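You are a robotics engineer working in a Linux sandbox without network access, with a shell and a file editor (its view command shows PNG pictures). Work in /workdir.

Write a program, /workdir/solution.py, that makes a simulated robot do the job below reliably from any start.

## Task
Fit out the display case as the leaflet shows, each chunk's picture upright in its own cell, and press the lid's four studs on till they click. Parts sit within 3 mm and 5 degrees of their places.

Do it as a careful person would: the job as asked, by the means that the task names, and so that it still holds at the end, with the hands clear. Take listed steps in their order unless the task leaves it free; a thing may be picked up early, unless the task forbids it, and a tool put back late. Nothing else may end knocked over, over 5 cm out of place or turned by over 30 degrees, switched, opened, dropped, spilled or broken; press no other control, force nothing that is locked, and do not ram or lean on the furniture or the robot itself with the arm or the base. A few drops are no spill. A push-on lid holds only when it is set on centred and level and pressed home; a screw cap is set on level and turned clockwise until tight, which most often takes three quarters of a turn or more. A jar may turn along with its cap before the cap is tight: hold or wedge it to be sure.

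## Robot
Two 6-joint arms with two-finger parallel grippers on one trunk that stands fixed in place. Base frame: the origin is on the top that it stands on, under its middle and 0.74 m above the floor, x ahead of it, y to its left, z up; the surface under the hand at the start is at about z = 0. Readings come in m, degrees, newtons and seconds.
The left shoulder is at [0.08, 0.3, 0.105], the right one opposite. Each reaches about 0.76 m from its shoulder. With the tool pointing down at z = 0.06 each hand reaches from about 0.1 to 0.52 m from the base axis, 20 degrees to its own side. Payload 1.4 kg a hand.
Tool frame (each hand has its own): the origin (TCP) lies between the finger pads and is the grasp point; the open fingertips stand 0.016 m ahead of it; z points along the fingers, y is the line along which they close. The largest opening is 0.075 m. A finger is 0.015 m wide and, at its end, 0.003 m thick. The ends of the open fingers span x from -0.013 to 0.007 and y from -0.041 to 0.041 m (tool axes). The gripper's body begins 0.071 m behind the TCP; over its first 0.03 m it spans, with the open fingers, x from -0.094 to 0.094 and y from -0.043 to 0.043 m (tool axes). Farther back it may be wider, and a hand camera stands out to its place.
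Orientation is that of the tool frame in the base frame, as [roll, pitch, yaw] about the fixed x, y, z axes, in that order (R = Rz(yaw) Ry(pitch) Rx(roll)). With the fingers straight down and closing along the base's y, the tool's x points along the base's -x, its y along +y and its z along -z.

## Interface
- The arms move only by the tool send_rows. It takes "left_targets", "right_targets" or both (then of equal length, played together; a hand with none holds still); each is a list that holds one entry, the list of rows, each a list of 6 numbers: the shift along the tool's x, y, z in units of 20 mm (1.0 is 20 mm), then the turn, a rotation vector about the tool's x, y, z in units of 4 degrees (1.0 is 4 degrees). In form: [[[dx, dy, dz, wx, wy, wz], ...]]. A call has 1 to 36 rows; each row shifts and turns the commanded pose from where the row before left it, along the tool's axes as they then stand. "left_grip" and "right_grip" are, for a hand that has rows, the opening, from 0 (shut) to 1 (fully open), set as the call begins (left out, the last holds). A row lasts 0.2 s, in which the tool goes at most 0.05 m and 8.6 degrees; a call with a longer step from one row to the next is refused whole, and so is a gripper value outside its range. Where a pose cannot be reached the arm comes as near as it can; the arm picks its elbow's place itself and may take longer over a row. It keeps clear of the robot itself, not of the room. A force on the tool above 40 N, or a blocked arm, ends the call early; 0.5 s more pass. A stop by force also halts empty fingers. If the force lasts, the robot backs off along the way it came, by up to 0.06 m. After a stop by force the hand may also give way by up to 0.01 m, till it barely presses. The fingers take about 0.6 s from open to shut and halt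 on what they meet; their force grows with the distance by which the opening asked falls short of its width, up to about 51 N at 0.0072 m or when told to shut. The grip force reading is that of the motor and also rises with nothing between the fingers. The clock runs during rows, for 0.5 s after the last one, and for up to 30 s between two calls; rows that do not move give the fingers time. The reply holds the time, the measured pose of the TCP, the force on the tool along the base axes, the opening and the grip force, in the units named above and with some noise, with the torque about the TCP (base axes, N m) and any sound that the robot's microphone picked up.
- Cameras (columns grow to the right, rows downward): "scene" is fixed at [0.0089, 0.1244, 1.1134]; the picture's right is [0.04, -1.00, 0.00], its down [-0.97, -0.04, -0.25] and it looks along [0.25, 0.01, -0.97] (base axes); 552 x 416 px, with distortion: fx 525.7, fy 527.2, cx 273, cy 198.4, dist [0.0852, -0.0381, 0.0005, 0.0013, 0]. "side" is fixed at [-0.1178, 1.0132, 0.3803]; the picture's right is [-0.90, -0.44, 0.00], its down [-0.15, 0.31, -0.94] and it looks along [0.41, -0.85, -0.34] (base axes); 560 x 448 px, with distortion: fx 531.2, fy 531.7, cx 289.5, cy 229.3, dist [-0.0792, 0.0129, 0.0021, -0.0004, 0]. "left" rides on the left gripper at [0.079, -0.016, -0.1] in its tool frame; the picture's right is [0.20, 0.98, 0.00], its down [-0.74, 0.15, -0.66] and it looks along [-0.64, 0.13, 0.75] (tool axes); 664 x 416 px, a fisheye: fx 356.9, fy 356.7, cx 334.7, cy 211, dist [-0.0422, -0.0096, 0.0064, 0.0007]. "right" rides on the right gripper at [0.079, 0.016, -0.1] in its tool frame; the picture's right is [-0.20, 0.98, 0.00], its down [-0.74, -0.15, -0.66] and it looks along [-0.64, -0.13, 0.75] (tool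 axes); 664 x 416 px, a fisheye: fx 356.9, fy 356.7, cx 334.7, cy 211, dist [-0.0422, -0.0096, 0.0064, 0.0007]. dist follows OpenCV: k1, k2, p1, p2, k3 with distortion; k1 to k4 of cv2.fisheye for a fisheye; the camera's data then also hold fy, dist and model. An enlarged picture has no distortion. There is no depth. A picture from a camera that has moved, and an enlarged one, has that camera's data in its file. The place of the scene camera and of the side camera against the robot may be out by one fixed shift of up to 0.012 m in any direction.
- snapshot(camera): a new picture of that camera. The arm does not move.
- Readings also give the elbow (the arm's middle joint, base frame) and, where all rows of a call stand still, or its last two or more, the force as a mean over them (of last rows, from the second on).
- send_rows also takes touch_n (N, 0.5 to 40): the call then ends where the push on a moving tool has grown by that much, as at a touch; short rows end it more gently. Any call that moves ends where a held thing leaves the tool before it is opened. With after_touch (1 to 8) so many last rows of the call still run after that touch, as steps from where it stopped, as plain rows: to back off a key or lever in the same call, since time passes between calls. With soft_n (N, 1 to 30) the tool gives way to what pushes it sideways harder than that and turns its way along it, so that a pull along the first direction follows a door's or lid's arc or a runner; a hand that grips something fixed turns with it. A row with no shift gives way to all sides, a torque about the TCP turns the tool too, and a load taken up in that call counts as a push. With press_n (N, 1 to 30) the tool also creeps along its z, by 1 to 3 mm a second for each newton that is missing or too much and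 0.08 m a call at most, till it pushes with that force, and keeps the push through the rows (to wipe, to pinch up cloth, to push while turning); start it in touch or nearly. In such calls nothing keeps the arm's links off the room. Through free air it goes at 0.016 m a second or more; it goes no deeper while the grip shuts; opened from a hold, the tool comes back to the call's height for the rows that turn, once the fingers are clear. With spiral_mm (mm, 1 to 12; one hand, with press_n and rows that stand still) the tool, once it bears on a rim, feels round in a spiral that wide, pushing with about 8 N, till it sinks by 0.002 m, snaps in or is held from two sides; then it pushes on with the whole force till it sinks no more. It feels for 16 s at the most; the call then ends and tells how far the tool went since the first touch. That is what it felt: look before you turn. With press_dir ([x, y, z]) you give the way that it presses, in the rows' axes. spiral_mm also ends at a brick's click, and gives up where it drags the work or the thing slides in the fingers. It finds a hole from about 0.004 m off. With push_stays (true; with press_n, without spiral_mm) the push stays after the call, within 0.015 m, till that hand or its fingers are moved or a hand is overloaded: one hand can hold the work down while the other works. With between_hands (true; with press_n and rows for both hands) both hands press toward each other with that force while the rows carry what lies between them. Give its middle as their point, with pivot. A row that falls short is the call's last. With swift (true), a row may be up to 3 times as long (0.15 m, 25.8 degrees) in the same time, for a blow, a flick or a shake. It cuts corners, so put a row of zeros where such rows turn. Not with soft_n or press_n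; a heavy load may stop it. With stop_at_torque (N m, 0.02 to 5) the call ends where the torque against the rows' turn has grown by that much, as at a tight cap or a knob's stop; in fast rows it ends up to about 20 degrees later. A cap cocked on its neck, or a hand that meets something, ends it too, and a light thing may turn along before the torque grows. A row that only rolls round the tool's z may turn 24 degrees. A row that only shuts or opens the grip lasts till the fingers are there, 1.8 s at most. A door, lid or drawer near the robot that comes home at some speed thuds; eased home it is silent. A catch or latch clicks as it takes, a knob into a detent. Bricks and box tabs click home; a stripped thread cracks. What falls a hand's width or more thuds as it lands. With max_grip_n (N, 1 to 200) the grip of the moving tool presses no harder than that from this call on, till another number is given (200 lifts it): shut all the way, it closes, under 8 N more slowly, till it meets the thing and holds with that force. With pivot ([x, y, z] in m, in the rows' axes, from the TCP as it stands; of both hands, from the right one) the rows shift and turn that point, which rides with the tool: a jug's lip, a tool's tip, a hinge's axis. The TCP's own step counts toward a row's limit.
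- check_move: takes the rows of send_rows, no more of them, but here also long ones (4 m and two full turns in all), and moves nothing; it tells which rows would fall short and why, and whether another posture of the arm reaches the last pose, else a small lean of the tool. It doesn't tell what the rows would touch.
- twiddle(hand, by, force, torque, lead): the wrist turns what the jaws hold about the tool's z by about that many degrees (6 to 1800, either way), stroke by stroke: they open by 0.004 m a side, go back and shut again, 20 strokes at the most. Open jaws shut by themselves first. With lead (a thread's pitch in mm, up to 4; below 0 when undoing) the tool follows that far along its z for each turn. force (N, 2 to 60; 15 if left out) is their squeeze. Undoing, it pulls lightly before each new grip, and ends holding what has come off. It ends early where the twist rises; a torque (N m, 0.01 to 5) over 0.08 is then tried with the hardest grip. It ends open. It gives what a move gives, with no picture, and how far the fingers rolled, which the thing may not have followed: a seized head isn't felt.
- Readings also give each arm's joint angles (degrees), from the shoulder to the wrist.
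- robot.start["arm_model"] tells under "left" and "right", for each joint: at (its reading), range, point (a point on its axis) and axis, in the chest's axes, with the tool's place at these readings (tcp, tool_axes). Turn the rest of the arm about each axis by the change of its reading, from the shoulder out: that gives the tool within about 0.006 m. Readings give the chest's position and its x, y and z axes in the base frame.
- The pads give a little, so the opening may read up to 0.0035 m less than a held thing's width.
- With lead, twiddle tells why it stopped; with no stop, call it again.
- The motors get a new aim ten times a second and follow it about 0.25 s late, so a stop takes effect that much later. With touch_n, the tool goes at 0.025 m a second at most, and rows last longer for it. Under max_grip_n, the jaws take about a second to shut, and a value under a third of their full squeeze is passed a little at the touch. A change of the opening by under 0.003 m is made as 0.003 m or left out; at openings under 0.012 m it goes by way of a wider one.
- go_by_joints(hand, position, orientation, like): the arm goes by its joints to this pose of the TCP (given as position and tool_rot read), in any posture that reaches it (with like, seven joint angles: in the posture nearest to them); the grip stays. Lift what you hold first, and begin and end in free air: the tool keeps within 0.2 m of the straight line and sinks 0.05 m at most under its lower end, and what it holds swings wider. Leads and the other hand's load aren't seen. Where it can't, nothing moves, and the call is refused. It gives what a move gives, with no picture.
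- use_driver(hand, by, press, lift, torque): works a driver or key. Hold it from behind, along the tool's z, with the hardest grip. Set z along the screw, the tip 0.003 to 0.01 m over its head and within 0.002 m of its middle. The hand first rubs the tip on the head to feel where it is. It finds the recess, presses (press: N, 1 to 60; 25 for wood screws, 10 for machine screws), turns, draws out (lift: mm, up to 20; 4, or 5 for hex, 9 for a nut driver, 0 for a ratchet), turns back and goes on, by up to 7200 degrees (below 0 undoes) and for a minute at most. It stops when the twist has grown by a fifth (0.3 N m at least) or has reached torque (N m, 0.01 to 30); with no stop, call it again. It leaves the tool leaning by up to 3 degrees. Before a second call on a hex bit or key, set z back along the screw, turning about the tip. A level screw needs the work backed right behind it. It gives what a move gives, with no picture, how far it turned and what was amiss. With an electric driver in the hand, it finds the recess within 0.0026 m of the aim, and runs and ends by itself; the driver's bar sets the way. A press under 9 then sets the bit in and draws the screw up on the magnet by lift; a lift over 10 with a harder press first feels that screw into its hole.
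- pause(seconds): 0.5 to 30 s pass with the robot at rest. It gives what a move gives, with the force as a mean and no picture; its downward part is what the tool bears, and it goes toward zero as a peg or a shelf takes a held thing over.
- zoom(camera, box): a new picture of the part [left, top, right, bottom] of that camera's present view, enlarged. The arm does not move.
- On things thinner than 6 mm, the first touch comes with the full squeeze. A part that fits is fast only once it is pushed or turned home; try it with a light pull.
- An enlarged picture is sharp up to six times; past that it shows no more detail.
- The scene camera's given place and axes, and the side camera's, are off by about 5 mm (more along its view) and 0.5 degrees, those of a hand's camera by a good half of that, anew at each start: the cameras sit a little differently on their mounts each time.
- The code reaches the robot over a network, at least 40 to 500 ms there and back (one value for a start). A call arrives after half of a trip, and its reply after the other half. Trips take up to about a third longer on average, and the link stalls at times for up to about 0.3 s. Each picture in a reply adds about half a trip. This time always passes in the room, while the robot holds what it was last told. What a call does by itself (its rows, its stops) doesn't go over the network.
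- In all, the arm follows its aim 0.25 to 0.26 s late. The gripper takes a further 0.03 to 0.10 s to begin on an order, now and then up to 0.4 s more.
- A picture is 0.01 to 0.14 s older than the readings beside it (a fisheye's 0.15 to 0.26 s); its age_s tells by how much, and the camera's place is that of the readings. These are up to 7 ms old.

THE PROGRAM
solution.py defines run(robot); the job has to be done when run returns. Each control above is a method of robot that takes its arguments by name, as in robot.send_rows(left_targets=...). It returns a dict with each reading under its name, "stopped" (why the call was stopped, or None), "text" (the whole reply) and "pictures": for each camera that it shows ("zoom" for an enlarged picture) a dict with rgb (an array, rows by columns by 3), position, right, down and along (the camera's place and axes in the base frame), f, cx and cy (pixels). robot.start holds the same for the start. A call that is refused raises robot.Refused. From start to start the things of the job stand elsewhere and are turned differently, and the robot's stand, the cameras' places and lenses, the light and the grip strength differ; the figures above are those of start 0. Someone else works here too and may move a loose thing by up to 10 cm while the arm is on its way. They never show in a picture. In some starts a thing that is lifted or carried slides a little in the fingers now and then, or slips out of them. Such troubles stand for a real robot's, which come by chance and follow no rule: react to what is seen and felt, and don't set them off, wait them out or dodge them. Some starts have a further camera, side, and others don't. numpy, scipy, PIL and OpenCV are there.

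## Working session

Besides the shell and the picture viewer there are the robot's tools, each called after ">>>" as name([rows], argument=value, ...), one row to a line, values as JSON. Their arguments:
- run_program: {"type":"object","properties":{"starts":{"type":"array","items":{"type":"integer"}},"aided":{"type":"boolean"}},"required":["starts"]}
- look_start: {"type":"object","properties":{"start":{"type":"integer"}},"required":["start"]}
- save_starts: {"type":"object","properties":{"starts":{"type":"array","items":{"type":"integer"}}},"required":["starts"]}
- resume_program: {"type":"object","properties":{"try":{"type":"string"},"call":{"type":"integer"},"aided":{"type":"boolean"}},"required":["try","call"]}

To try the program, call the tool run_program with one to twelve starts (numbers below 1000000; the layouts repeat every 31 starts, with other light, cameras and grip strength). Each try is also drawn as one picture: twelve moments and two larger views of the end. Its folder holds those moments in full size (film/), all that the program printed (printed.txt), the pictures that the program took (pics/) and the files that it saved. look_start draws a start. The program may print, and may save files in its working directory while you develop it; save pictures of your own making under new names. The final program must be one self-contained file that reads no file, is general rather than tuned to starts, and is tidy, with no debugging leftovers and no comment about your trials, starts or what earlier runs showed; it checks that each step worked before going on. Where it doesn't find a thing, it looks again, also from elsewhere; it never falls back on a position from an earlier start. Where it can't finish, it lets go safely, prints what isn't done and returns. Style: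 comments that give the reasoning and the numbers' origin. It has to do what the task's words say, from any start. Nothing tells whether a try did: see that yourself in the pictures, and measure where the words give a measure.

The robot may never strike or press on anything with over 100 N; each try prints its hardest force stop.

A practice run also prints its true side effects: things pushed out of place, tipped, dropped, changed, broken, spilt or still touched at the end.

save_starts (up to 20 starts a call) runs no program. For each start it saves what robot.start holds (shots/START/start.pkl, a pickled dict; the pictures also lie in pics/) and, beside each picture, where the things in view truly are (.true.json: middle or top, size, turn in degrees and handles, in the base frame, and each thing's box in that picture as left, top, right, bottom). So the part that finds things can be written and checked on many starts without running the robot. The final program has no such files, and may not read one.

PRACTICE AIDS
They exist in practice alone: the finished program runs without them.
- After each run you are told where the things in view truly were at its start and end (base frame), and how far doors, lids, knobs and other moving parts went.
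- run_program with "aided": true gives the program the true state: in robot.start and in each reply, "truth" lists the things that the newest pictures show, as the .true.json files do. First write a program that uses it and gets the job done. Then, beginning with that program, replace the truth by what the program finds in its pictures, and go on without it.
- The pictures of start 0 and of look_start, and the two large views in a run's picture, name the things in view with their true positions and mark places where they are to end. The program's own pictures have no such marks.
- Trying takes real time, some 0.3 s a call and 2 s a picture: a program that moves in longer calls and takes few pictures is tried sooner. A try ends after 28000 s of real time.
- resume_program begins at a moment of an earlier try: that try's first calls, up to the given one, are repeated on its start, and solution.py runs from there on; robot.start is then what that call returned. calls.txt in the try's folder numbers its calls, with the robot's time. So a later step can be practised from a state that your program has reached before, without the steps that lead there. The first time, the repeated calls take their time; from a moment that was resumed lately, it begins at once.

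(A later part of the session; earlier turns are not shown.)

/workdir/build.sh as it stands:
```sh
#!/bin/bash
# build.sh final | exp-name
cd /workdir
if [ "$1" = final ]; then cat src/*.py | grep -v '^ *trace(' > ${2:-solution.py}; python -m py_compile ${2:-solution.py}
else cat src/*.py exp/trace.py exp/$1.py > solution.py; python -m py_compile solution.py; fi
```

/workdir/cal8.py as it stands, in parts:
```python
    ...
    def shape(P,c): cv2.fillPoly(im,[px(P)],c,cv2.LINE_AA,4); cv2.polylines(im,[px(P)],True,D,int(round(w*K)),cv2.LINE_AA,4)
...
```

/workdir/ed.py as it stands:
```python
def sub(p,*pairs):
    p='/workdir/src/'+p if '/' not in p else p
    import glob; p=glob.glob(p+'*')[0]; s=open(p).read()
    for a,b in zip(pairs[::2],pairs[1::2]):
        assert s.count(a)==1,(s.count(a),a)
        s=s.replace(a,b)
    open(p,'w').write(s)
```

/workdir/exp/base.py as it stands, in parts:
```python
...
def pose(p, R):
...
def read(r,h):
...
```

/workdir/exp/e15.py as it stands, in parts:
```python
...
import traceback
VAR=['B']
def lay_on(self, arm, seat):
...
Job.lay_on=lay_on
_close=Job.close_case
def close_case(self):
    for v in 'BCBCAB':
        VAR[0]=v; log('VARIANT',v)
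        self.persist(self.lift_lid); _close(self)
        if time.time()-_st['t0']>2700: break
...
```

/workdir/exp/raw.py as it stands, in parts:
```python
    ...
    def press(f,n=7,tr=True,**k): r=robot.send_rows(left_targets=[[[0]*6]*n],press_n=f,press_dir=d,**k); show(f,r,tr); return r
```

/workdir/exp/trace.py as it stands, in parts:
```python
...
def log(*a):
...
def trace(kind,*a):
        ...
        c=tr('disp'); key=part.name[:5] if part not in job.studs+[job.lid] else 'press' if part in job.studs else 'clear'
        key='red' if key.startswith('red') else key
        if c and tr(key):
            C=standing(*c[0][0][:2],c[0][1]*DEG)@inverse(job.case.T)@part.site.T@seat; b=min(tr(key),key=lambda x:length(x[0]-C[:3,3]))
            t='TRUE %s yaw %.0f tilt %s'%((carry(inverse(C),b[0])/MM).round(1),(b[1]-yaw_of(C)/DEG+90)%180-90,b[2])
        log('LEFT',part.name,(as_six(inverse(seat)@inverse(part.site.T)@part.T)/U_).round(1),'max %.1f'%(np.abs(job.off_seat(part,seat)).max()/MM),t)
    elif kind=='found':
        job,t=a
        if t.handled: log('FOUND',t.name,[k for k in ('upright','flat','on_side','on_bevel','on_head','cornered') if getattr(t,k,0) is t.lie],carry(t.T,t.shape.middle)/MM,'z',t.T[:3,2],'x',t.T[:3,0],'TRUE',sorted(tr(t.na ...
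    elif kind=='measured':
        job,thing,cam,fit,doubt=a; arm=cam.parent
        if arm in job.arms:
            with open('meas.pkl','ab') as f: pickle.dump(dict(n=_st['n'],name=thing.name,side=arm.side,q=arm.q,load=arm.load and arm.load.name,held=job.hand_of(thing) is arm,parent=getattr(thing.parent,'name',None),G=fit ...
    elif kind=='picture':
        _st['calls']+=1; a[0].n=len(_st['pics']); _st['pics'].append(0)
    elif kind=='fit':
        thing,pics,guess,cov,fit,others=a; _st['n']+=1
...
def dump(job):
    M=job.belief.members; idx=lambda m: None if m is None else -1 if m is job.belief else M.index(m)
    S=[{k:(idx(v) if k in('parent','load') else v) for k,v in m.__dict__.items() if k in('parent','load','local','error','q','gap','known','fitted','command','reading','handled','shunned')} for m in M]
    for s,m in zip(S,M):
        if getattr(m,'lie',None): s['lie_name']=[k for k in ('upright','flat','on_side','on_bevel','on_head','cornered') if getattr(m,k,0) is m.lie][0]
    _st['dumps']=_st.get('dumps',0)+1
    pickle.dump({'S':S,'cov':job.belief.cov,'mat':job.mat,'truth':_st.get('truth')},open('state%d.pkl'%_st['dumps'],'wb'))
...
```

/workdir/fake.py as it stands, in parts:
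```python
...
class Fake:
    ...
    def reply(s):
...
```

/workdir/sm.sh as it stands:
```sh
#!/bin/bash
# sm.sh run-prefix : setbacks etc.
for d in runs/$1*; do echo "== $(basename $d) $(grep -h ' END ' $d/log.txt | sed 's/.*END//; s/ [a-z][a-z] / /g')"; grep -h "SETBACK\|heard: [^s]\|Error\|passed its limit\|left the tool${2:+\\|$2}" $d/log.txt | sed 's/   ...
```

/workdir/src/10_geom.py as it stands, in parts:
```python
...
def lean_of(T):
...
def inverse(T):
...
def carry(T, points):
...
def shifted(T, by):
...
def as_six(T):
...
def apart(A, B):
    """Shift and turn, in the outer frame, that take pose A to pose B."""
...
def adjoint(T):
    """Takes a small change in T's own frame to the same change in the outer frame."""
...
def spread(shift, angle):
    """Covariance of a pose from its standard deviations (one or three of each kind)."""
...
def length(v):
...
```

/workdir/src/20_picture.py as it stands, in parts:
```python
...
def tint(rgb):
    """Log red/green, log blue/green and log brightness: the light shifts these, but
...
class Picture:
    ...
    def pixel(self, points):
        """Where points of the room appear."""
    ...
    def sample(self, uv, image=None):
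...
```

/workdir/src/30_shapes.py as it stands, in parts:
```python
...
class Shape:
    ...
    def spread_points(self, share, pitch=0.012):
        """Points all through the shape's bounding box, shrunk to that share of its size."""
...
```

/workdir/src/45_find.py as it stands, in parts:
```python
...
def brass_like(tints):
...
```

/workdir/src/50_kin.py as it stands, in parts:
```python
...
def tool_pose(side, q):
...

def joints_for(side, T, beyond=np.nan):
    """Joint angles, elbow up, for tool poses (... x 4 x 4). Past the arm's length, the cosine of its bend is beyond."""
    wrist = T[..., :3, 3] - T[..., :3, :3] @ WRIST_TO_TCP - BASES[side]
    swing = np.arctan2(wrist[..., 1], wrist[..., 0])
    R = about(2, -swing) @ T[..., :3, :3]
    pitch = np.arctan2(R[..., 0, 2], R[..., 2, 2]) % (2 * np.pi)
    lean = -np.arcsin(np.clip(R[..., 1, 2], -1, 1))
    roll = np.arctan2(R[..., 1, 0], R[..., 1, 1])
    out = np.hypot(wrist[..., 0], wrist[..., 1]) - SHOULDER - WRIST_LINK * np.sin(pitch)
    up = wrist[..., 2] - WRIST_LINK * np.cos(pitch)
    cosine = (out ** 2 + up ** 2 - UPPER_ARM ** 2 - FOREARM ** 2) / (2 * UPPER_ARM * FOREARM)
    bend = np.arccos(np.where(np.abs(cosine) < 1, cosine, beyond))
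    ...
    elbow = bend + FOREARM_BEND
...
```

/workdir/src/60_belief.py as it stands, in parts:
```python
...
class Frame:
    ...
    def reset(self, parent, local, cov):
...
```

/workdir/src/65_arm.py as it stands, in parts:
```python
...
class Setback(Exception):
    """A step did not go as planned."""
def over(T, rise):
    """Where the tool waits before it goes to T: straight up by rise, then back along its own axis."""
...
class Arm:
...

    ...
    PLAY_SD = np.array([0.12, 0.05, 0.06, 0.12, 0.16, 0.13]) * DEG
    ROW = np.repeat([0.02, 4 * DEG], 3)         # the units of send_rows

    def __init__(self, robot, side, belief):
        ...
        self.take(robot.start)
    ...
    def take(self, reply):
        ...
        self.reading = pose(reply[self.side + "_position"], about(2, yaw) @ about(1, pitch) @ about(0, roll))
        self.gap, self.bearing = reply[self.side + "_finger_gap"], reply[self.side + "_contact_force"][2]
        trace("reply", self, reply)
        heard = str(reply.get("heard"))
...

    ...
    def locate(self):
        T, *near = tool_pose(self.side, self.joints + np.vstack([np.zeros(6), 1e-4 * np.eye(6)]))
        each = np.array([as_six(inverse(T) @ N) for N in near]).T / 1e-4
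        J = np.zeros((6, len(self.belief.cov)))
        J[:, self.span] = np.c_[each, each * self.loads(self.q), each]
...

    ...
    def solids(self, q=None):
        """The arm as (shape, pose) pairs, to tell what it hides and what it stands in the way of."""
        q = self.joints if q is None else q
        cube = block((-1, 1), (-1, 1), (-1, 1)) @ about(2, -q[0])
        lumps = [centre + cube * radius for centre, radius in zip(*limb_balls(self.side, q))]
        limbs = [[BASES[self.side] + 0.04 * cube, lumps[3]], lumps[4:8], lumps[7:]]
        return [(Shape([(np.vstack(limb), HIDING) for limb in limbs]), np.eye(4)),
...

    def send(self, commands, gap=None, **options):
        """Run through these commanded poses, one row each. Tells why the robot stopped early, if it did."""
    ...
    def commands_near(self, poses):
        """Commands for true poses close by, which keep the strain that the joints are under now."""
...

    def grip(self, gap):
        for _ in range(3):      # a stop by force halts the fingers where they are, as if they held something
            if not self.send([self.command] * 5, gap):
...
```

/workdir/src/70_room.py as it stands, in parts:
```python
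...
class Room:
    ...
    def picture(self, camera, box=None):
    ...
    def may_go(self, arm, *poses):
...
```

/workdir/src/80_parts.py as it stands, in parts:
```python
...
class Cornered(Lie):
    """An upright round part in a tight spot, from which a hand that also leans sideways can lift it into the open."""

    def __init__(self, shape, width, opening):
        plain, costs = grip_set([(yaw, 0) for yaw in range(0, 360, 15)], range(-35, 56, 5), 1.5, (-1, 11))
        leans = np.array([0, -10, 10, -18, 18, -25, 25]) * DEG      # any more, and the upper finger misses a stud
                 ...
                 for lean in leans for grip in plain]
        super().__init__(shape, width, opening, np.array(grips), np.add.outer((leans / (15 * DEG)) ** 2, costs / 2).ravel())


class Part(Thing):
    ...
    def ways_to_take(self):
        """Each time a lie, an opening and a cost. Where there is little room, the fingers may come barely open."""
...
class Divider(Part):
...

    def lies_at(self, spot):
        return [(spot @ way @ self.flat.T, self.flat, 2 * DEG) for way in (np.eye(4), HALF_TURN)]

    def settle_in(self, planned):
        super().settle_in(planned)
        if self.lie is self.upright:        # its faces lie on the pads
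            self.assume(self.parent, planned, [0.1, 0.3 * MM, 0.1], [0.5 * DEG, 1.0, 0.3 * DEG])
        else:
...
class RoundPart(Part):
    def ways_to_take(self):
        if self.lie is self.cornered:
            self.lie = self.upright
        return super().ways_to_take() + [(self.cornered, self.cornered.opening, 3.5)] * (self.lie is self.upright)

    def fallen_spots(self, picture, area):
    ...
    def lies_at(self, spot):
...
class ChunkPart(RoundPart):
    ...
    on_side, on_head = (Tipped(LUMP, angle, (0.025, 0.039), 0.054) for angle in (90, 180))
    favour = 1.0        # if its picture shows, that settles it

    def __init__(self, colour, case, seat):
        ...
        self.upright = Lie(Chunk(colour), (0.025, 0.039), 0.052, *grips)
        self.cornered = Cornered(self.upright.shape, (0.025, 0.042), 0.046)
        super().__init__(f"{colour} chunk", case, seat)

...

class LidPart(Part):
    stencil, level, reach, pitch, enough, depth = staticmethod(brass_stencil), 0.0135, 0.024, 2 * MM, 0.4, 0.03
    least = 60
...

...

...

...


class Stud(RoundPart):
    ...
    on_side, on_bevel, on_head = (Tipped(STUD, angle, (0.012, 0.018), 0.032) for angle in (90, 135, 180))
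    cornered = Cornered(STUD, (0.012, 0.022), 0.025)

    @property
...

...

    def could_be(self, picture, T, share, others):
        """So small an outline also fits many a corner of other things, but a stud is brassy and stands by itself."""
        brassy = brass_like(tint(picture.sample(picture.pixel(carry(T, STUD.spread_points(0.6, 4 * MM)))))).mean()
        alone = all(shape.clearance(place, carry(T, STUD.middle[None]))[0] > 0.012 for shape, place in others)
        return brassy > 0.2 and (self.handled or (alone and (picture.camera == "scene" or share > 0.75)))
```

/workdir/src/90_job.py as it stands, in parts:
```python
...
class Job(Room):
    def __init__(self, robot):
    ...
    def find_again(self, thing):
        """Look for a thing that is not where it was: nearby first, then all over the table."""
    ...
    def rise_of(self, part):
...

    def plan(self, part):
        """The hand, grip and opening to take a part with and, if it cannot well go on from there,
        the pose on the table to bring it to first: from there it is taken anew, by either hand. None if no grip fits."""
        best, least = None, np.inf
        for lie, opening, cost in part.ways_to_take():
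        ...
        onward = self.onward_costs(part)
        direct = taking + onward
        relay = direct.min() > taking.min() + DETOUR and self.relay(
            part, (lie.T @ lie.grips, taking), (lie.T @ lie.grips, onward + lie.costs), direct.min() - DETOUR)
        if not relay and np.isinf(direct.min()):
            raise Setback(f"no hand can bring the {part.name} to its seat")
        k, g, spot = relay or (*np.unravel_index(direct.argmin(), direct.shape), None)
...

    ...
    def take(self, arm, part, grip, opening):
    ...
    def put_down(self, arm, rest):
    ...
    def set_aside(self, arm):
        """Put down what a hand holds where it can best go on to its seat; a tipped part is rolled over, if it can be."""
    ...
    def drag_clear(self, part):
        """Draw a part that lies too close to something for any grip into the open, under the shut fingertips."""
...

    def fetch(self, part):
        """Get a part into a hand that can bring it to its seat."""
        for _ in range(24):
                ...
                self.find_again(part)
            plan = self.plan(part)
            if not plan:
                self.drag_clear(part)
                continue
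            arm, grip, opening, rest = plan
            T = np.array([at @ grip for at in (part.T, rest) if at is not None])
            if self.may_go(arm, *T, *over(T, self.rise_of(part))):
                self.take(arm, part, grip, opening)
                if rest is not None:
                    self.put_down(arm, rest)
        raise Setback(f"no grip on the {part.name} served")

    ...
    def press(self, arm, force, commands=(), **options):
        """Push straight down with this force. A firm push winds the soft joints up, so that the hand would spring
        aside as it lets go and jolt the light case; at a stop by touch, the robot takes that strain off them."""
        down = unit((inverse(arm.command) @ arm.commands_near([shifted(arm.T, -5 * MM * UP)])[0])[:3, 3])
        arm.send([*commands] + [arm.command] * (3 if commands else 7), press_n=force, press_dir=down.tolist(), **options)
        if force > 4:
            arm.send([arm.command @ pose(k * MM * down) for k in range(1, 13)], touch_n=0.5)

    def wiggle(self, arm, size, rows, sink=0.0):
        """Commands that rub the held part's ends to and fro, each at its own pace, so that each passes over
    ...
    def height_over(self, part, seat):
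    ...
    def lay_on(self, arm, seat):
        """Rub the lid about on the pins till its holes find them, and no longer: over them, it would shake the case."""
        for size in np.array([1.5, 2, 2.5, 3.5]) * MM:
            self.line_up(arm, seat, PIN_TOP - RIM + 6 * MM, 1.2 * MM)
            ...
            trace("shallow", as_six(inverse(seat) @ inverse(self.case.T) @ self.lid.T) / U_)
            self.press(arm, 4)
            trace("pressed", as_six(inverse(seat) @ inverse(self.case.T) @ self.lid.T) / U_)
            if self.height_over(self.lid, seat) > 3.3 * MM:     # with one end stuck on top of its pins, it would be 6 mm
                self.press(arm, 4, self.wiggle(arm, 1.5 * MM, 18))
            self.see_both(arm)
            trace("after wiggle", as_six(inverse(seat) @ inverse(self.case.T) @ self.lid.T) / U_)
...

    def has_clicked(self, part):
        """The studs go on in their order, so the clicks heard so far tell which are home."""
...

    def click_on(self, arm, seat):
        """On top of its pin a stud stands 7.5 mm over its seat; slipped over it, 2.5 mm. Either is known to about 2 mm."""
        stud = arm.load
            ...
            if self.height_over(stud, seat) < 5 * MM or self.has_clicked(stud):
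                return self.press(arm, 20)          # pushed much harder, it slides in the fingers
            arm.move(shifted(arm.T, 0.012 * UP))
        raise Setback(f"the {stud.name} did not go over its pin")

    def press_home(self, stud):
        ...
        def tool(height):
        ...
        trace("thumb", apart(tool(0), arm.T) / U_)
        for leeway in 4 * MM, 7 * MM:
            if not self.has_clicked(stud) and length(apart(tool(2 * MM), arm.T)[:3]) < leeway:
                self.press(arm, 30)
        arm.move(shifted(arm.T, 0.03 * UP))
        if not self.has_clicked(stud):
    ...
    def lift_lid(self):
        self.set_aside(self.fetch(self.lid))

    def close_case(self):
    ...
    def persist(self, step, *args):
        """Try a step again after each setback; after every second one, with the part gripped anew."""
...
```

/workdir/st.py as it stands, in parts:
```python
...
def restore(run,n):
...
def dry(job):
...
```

```bash
cd /workdir && export OMP_NUM_THREADS=1 PYTHONPATH=.:$PYTHONPATH && cp -r src src_bak53 && python - <<'E'
from ed import sub
sub('65',
'''    ROW = np.repeat([0.02, 4 * DEG], 3)         # the units of send_rows
''','''    STIFFNESS = np.repeat([400, 27], 3)         # N m per radian: how hard the drives pull toward their commands
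    ROW = np.repeat([0.02, 4 * DEG], 3)         # the units of send_rows
''',
'''        self.gap, self.bearing = reply[self.side + "_finger_gap"], reply[self.side + "_contact_force"][2]
''','''        self.felt = np.r_[reply[self.side + "_contact_force"], reply[self.side + "_ft_torque"]]
        self.gap, self.bearing = reply[self.side + "_finger_gap"], self.felt[2]
''',
'''    def grip(self, gap):
''','''    def lean_on(self, point, force):
        """Make the push on this point that hard and straight down, by winding each joint up by just the torque it lacks.
        The joints differ so much in stiffness that a command straight down would also push sideways."""
        wanted = force * np.r_[UP, np.cross(point - self.T[:3, 3], UP)]
        lacking = levers(self.side, self.joints) @ wanted - levers(self.side, self.q) @ self.felt
        shares = [0.15, 0.4, 0.7, 0.9, 1, 1, 1]
        q = joints_for(self.side, self.command, beyond=1.0) - np.outer(shares, lacking / self.STIFFNESS)
        self.send(list(tool_pose(self.side, q)))

    def ease_off(self, point):
        """Unwind the joints after a push, lest the hand spring aside as it lets go and jolt the light case."""
        for force in self.bearing / 3, 0:
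            self.lean_on(point, force)
        self.command = self.reading

    def grip(self, gap):
''')
sub('50','''def joints_for(side''','''def levers(side, q):
    """How the tool shifts and turns in the room for each joint's turn (6 x 6)."""
    T, *near = tool_pose(side, q + np.vstack([np.zeros(6), 1e-4 * np.eye(6)]))
    return np.array([apart(T, N) for N in near]) / 1e-4


def joints_for(side''')
sub('65','''        T, *near = tool_pose(self.side, self.joints + np.vstack([np.zeros(6), 1e-4 * np.eye(6)]))
        each = np.array([as_six(inverse(T) @ N) for N in near]).T / 1e-4
''','''        q = self.joints
        T = tool_pose(self.side, q)
        each = (levers(self.side, q) @ adjoint(pose(R=T[:3, :3]))).T
''')
sub('90',
'''        """Push straight down with this force. A firm push winds the soft joints up, so that the hand would spring
        aside as it lets go and jolt the light case; at a stop by touch, the robot takes that strain off them."""
''','''        """Have the robot feel its way straight down till it pushes with this force."""
''',
'''            arm.send([arm.command @ pose(k * MM * down) for k in range(1, 13)], touch_n=0.5)
''','''            arm.ease_off(arm.T[:3, 3])
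''',
'''                return self.press(arm, 20)          # pushed much harder, it slides in the fingers
''','''                return self.push_till_click(arm, stud, (11, 17, 22, 26, 28))        # any harder, it slides in the fingers
''',
'''    def click_on(self, arm, seat):
''','''    def push_till_click(self, arm, stud, forces):
        start, pin = arm.T, stud.site.T[:3, 3]
        for force in forces:
            skidded = length(apart(start, arm.T)[:3]) > 9 * MM
            if not (skidded or self.has_clicked(stud)):
                arm.lean_on(pin, force)
                trace("leant", force, apart(start, arm.T) / U_, arm.felt[3:])
        arm.ease_off(pin)
        trace("eased", apart(start, arm.T) / U_, arm.felt[3:])

    def click_on(self, arm, seat):
''',
'''        for leeway in 4 * MM, 7 * MM:
            if not self.has_clicked(stud) and length(apart(tool(2 * MM), arm.T)[:3]) < leeway:
                self.press(arm, 30)
''','''        if length(apart(tool(2 * MM), arm.T)[:3]) < 7 * MM:
            self.push_till_click(arm, stud, (12, 20, 26, 31, 35))       # the robot stops at 40 N
''',
'''        """Rub the lid about on the pins till its holes find them, and no longer: over them, it would shake the case."""
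''','''        """Rub the lid about on the pins till its holes find them, whereupon the hand carries its weight again.
        It is then only lowered to the rim: rubbed or pressed there, it would jolt the case under the loose chunks."""
''',
'''            self.press(arm, 4)
            trace("pressed"''','''            if arm.bearing < 0.3:
                drop = (1.5 * MM - self.height_over(self.lid, seat)) * UP
                arm.send(arm.commands_near([shifted(arm.T, min(k / 5, 1) * drop) for k in range(1, 8)]))
            trace("pressed"''',
'''            if self.height_over(self.lid, seat) > 3.3 * MM:     # with one end stuck on top of its pins, it would be 6 mm
                self.press(arm, 4, self.wiggle(arm, 1.5 * MM, 18))
''','''            if self.height_over(self.lid, seat) > 3.3 * MM:     # with one end stuck on top of its pins, it would be 6 mm
                self.press(arm, 1, self.wiggle(arm, 1.5 * MM, 18))
''',
# plan / fetch
'''    def plan(self, part):
        """The hand, grip and opening to take a part with and, if it cannot well go on from there,
        the pose on the table to bring it to first: from there it is taken anew, by either hand. None if no grip fits."""
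''','''    def plan(self, part, aside):
        """The hand, grip and opening to take a part with and, if it is to go aside or cannot well go on from there,
        the pose on the table to bring it to first: from there it is taken anew, by either hand. None if no grip fits."""
''',
'''        direct = taking + onward
''','''        direct = taking + (np.inf if aside else onward)
''',
'''            raise Setback(f"no hand can bring the {part.name} to its seat")''','''            raise Setback(f"no hand can bring the {part.name} any further")''',
'''    def fetch(self, part):
''','''    def take_up(self, part, aside=False):
        """Take a part or, if the plan says so, bring it to a better spot."""
        plan = self.plan(part, aside)
        if not plan:
            return self.drag_clear(part)
        arm, grip, opening, rest = plan
        T = np.array([at @ grip for at in (part.T, rest) if at is not None])
        if self.may_go(arm, *T, *over(T, self.rise_of(part))):
            self.take(arm, part, grip, opening)
            if rest is not None:
                self.put_down(arm, rest)

    def fetch(self, part):
''',
'''            plan = self.plan(part)
            if not plan:
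                self.drag_clear(part)
                continue
            arm, grip, opening, rest = plan
            T = np.array([at @ grip for at in (part.T, rest) if at is not None])
            if self.may_go(arm, *T, *over(T, self.rise_of(part))):
                self.take(arm, part, grip, opening)
                if rest is not None:
                    self.put_down(arm, rest)
''','''            self.take_up(part)
''',
'''        self.set_aside(self.fetch(self.lid))
''','''        for _ in range(8):
            if self.lid.parent in self.arms:
                self.set_aside(self.lid.parent)
            if not self.lid.known:
                self.find_again(self.lid)
            if self.lid.T[2, 3] < 5 * MM:
                return
            self.take_up(self.lid, aside=True)
        raise Setback("the lid could not be put aside")
''')
sub('80',
'''    def __init__(self, shape, width, opening):
        plain, costs''','''    def __init__(self, usual, width, opening):
        plain, costs''',
'''    """An upright round part in a tight spot, from which a hand that also leans sideways can lift it into the open."""
''','''    """A round part in a tight or far spot, from which a hand that may come from any side, and also lean sideways,
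    can lift it into the open."""
''',
'''        super().__init__(shape, width, opening, np.array(grips), np.add.outer((leans / (15 * DEG)) ** 2, costs / 2).ravel())
''','''        costs = np.add.outer((leans / (15 * DEG)) ** 2, costs / 2).ravel()
        super().__init__(usual.shape, width, opening, np.array(grips), costs, usual.T[:3, :3])
        self.usual = usual
''',
'''        if self.lie is self.cornered:
            self.lie = self.upright
        return super().ways_to_take() + [(self.cornered, self.cornered.opening, 3.5)] * (self.lie is self.upright)
''','''        if isinstance(self.lie, Cornered):
            self.lie = self.lie.usual
        opening = self.any_width[1] + 3.5 * MM if self.lie is self.upright else self.lie.opening
        return super().ways_to_take() + [(Cornered(self.lie, self.any_width, opening), opening, 3.5)]
''',
'''        self.cornered = Cornered(self.upright.shape, (0.025, 0.042), 0.046)
''','',
'''    favour = 1.0        # if its picture''','''    any_width = 0.018, 0.042
    favour = 1.0        # if its picture''',
'''    cornered = Cornered(STUD, (0.012, 0.022), 0.025)
''','''    any_width = 0.012, 0.022
''',
'''    def lies_at(self, spot):
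        return [(spot, self.upright, 3 * DEG)]
''','''    def lies_at(self, spot):
        return [(spot, self.upright, 3 * DEG)]

    def could_be(self, picture, T, share, others):
        """The bare case has much the same outline, but no knob."""
        return shows_brass(picture, T, LID.knob)
''',
'''        brassy = brass_like(tint(picture.sample(picture.pixel(carry(T, STUD.spread_points(0.6, 4 * MM)))))).mean()
''','',
'''        return brassy > 0.2 and (''','''        return shows_brass(picture, T, STUD) and (''',
'''class LidPart(Part):
''','''def shows_brass(picture, T, shape):
    return brass_like(tint(picture.sample(picture.pixel(carry(T, shape.spread_points(0.6, 4 * MM)))))).mean() > 0.2


class LidPart(Part):
''')
E
grep -n "cornered\|Cornered" src/*.py; cat st.py; ls runs/053_start115 runs/053_start120; ./sm.sh 053
```

```text
src/80_parts.py:59:class Cornered(Lie):
src/80_parts.py:155:        if isinstance(self.lie, Cornered):
src/80_parts.py:158:        return super().ways_to_take() + [(Cornered(self.lie, self.any_width, opening), opening, 3.5)]
src/90_job.py:140:        if isinstance(part.lie, Cornered):      # a little higher, the table no longer counts as the nearest thing
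src/90_job.py:163:        if isinstance(part.lie, Cornered):
# restore(run, n) -> job at setback n
from dev import *
import dev
class R: Refused=KeyError
def restore(run,n):
    d=pickle.load(open(f'runs/{run}/state{n}.pkl','rb')); r=R(); r.start=pickle.load(open(f'runs/{run}/over.pkl','rb'))['start']
    job=Job(r); M=job.belief.members
    for m,s in zip(M,d['S']):
        for k,v in s.items(): setattr(m,k,(None if v is None else job.belief if v==-1 else M[v]) if k in('parent','load') else v)
        if 'lie_name' in s: m.lie=getattr(m,s['lie_name']); m.shape=m.lie.shape
    job.belief.cov,job.mat,job.truth=d['cov'],d['mat'],d['truth']; job.regroup(); job.front_known=True
    return job
def dry(job):
    np.set_printoptions(precision=3,suppress=True,linewidth=200)
    for a in job.arms:
        def fol(path,step=0,gap=None,free=True,a=a):
            print('follow',a.side,len(path),(path[-1]/DEG).round()); a.q=path[-1]-a.misreading(path[-1])
        a.follow=fol; a.allows=lambda *x:True
    return job.arms
runs/053_start115:
calls.txt
film
film.png
fits.pkl
log.txt
meas.pkl
over.pkl
pics
printed.txt
solution.py
state1.pkl
state10.pkl
state11.pkl
state12.pkl
state13.pkl
state14.pkl
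state15.pkl
state16.pkl
state17.pkl
state18.pkl
state2.pkl
state3.pkl
state4.pkl
state5.pkl
state6.pkl
state7.pkl
state8.pkl
state9.pkl

runs/053_start120:
calls.txt
film
film.png
fits.pkl
log.txt
meas.pkl
over.pkl
pics
printed.txt
solution.py
state1.pkl
state10.pkl
state11.pkl
state12.pkl
state13.pkl
state14.pkl
state15.pkl
state16.pkl
state17.pkl
state18.pkl
state2.pkl
state3.pkl
state4.pkl
state5.pkl
state6.pkl
state7.pkl
state8.pkl
state9.pkl
== 053_start104  4.7/2 1.4/1 0.6/1 2.0/1 0.3/0 1.0/0 0.9/1 0.8/1
1103 379 SETBACK#1 there is no spot to put the lid on @ lift_lid set_aside
1104 379 SETBACK#3 there is no spot to put the lid on @ set_aside
1105 379 SETBACK#4 there is no spot to put the lid on @ lift_lid set_aside
1105 379 SETBACK#5 there is no spot to put the lid on @ set_aside
1106 379 SETBACK#6 there is no spot to put the lid on @ lift_lid set_aside
1107 379 SETBACK#7 there is no spot to put the lid on @ set_aside
1108 379 SETBACK#8 there is no spot to put the lid on @ lift_lid set_aside
1108 379 SETBACK#9 there is no spot to put the lid on @ set_aside
1109 379 SETBACK#10 there is no spot to put the lid on @ lift_lid set_aside
1109 379 SETBACK#11 there is no spot to put the lid on @ set_aside
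1110 379 SETBACK#12 there is no spot to put the lid on @ lift_lid set_aside
1111 379 SETBACK#13 there is no spot to put the lid on @ set_aside
== 053_start108  1.0/0 1.4/0 1.0/-1 0.0/0 1.0/0 1.0/0 1.0/0 1.0/0
 523 126 SETBACK#1 the red chunk was not where it had been @ place fetch take sight_part sight expect
 564 149 SETBACK#2 the red chunk does not sit in its place @ place check_seated
== 053_start112  0.7/0 0.9/0 1.0/0 0.4/0 0.4/0 0.3/0 1.8/0 0.7/-1
== 053_start114  0.6/-1 1.1/0 2.7/0 2.1/0 1.1/0 1.0/0 0.2/-1 0.5/0
 783 298 SETBACK#1 the lid was not where it had been @ lift_lid fetch take sight_part sight expect
== 053_start115  1.2/0 2.4/0 1.5/0 0.7/0 1.5/0 1.7/-1 0.9/0 1.4/-1
 262 58 SETBACK#1 out of reach @ place slot_in level move straight
 265 59 SETBACK#2 the long divider cannot be fitted as it is held @ place bring
1700 669 l  the held thing left the tool
1700 669 SETBACK#3 the left arm was held up @ place fetch take withdraw move follow
1725 680 SETBACK#4 no hand can reach the stud 1 @ place fetch drag_clear
1801 699 SETBACK#13 the stud 1 was not where it had been @ place fetch take sight_part expect
1808 701 SETBACK#14 no hand can reach the stud 1 @ place fetch drag_clear
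1832 708 SETBACK#17 the stud 1 was not where it had been @ place fetch drag_clear sight_part expect
1866 724 SETBACK#18 no hand can reach the stud 1 @ place fetch drag_clear
== 053_start116  0.9/0 0.8/0 0.7/-1 1.8/0 1.0/-1 1.7/-1 1.6/0 0.6/-1
 491 110 l  the held thing left the tool
 491 110 SETBACK#1 the left arm was held up @ place fetch take withdraw move follow
 754 238 SETBACK#2 the pink chunk does not sit in its place @ place check_seated
1219 454 l  the held thing left the tool
1219 454 SETBACK#3 the left arm was held up @ place fetch take withdraw move follow
1314 508 l  the held thing left the tool
1314 508 SETBACK#4 the left arm was held up @ place fetch take withdraw move follow
1939 780 l  the held thing left the tool
1939 780 SETBACK#5 the left arm was held up @ place fetch take withdraw move follow
1957 791 SETBACK#6 the left arm was held up @ place fetch take move follow
1982 801 l  the held thing left the tool
1982 801 SETBACK#7 the left arm was held up @ place fetch set_aside put_down travel follow
== 053_start117  4.2/-1 2.7/0 0.5/0 1.8/0 2.6/0 1.1/1 0.3/0 1.4/0
 737 255 SETBACK#1 the black chunk does not sit in its place @ place check_seated
== 053_start118  0.7/0 0.7/1 1.0/1 2.0/1 0.8/0 0.9/0 0.8/0 1.3/1
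 783 294 SETBACK#1 the purple chunk was not where it had been @ place fetch take sight_part sight
1845 730 SETBACK#2 the stud 4 does not sit in its place @ place check_seated
1852 732 SETBACK#3 the stud 4 was not where it had been @ place fetch take sight_part sight expect
== 053_start119  0.6/1 0.8/0 2.2/0 0.9/1 0.5/0 1.5/1 1.7/0 1.8/0
 494 144 SETBACK#1 the red chunk does not sit in its place @ place check_seated
 783 272 SETBACK#2 the right arm was held up @ place fetch take move follow
== 053_start120  17.3/-1 0.3/-2 3.4/-2 13.1/1 12.7/-2 2.7/1 1.3/0 12.2/7
 997 359 SETBACK#1 the purple chunk does not sit in its place @ place check_seated
1148 427 l  the held thing left the tool
1148 427 SETBACK#2 the left arm was held up @ lift_lid fetch take withdraw move follow
1548 602 l  the held thing left the tool
1548 602 SETBACK#3 the left arm was held up @ place fetch take withdraw move follow
1581 619 SETBACK#4 the fingers missed the lid @ place fetch take
1652 649 SETBACK#7 the lid cannot be fitted as it is held @ place bring
1673 653 l  the held thing left the tool
1673 653 SETBACK#9 the left arm was held up @ set_aside put_down move follow
1871 721 SETBACK#10 the lid was not found @ place fetch find_again
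2252 865 SETBACK#12 the lid was not found @ place fetch take sight_part sight find_again
== 053_start121  2.2/1 1.4/1 1.0/1 1.0/0 2.0/0 1.0/1 1.4/1 1.4/0
 656 221 SETBACK#1 the green chunk was not where it had been @ place fetch take sight_part sight
 959 357 l  the held thing left the tool
 959 357 SETBACK#2 the left arm was held up @ place fetch take withdraw move follow
1386 540 l  the held thing left the tool
1386 540 SETBACK#3 the left arm was held up @ place fetch take withdraw move follow
== 053_start97  0.0/0 1.4/0 1.4/0 1.0/0 1.0/1 0.0/1 1.4/0 1.4/0
 672 155 SETBACK#1 the red chunk was not where it had been @ place fetch take sight_part sight expect
 688 158 SETBACK#2 the red chunk was not where it had been @ place fetch take sight_part expect
 781 195 SETBACK#3 the red chunk does not sit in its place @ place check_seated
1363 455 SETBACK#4 there is no spot to put the lid on @ lift_lid set_aside
1364 455 SETBACK#6 there is no spot to put the lid on @ set_aside
1365 455 SETBACK#7 there is no spot to put the lid on @ lift_lid set_aside
1365 455 SETBACK#8 there is no spot to put the lid on @ set_aside
1366 455 SETBACK#9 there is no spot to put the lid on @ lift_lid set_aside
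1366 455 SETBACK#10 there is no spot to put the lid on @ set_aside
1367 455 SETBACK#11 there is no spot to put the lid on @ lift_lid set_aside
1367 455 SETBACK#12 there is no spot to put the lid on @ set_aside
1368 455 SETBACK#13 there is no spot to put the lid on @ lift_lid set_aside
```

```bash
cd /workdir && export OMP_NUM_THREADS=1 PYTHONPATH=.:$PYTHONPATH && python - <<'E'
s=open('exp/trace.py').read()
s=s.replace("if getattr(t,k,0) is t.lie]","if getattr(t,k,0) is getattr(t.lie,'usual',t.lie)]").replace("if getattr(m,k,0) is m.lie][0]","if getattr(m,k,0) is getattr(m.lie,'usual',m.lie)][0]")
open('exp/trace.py','w').write(s)
s=open('exp/e15.py').read()
a=s.index("VAR=['B']"); b=s.index("_close=Job")
s=s[:a]+s[b:]
s=s.replace("for v in 'BCBCAB':\n        VAR[0]=v; log('VARIANT',v)\n        self.persist(self.lift_lid); _close(self)","for v in range(4):\n        log('CYCLE',v)\n        self.persist(self.lift_lid); _close(self)")
open('exp/e15.py','w').write(s)
E
head -12 exp/e15.py
python - <<'E'
from st import *
import time
job=restore('053_start115',18); l,r=dry(job); p=job.studs[0]
print(p.T[:3,3],p.lie is p.on_side)
t=time.time(); pl=job.plan(p,False); print(time.time()-t, pl and (pl[0].side,pl[2],pl[3][:3,3],180-lean_of(p.T@pl[1])/DEG, (p.T@pl[1])[:3,1], p.T[:3,2]))
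for run in '053_start104','053_start97':
    job=restore(run,6); l,r=dry(job); l.load=None; job.lid.reset(job.case,job.lid.seat,spread(MM,DEG))
    t=time.time(); pl=job.plan(job.lid,True); print(time.time()-t,pl[0].side,pl[3][:3,3])
E
```

```text
# lid cycles
import traceback
_close=Job.close_case
def close_case(self):
    for v in range(4):
        log('CYCLE',v)
        self.persist(self.lift_lid); _close(self)
        if time.time()-_st['t0']>2700: break
Job.close_case=close_case
LIMIT=4500
import traceback
_run=run
[0.576 0.234 0.008] TrueTraceback (most recent call last):
  File "<stdin>", line 5, in <module>
TypeError: 'NoneType' object is not subscriptable
```

```bash
cd /workdir && export OMP_NUM_THREADS=1 PYTHONPATH=.:$PYTHONPATH && python - <<'E'
from st import *
import time
job=restore('053_start115',18); l,r=dry(job); p=job.studs[0]
t=time.time(); pl=job.plan(p,False); print(time.time()-t, pl and (pl[0].side,pl[2],pl[3],180-lean_of(p.T@pl[1])/DEG, (p.T@pl[1])[:3,1], p.T[:3,2]))
for run in '053_start104','053_start97':
    job=restore(run,6); l,r=dry(job); l.load=None; job.lid.reset(job.case,job.lid.seat,spread(MM,DEG))
    t=time.time(); pl=job.plan(job.lid,True); print(time.time()-t,pl[0].side,pl[3][:3,3])
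E
```

```text
0.31816673278808594 ('left', 0.032, None, np.float64(14.10593489065019), array([-0.961, -0.213, -0.174]), array([-0.043, -0.999, -0.   ]))
1.0166993141174316 left [ 0.29  -0.105  0.   ]
0.36219096183776855 right [ 0.325 -0.21   0.   ]
```

```bash
cd /workdir && export OMP_NUM_THREADS=1 PYTHONPATH=.:$PYTHONPATH && python - <<'E'
from st import *
for n in 4,14:
    job=restore('053_start115',n); l,r=dry(job); p=job.studs[0]
    pl=job.plan(p,False); print(p.T[:3,3], pl and (pl[0].side,pl[2],pl[3],180-lean_of(p.T@pl[1])/DEG, (p.T@pl[1])[:3,1], p.T[:3,2]))
# check locate equivalence
T,*near=tool_pose(l.side,l.joints+np.vstack([np.zeros(6),1e-4*np.eye(6)]))
each=np.array([as_six(inverse(T)@N) for N in near]).T/1e-4
print(np.abs(l.locate()[1][:,l.span][:,:6]-each).max())
E
./build.sh e15
```

```text
[0.576 0.235 0.008] ('left', 0.032, None, np.float64(14.105993599145421), array([-0.978, -0.116, -0.174]), array([-0.143, -0.99 , -0.   ]))
[0.576 0.235 0.008] ('left', 0.032, None, np.float64(14.10592547047338), array([-0.966, -0.191, -0.174]), array([-0.067, -0.998, -0.   ]))
1.3564436168256658e-12
```

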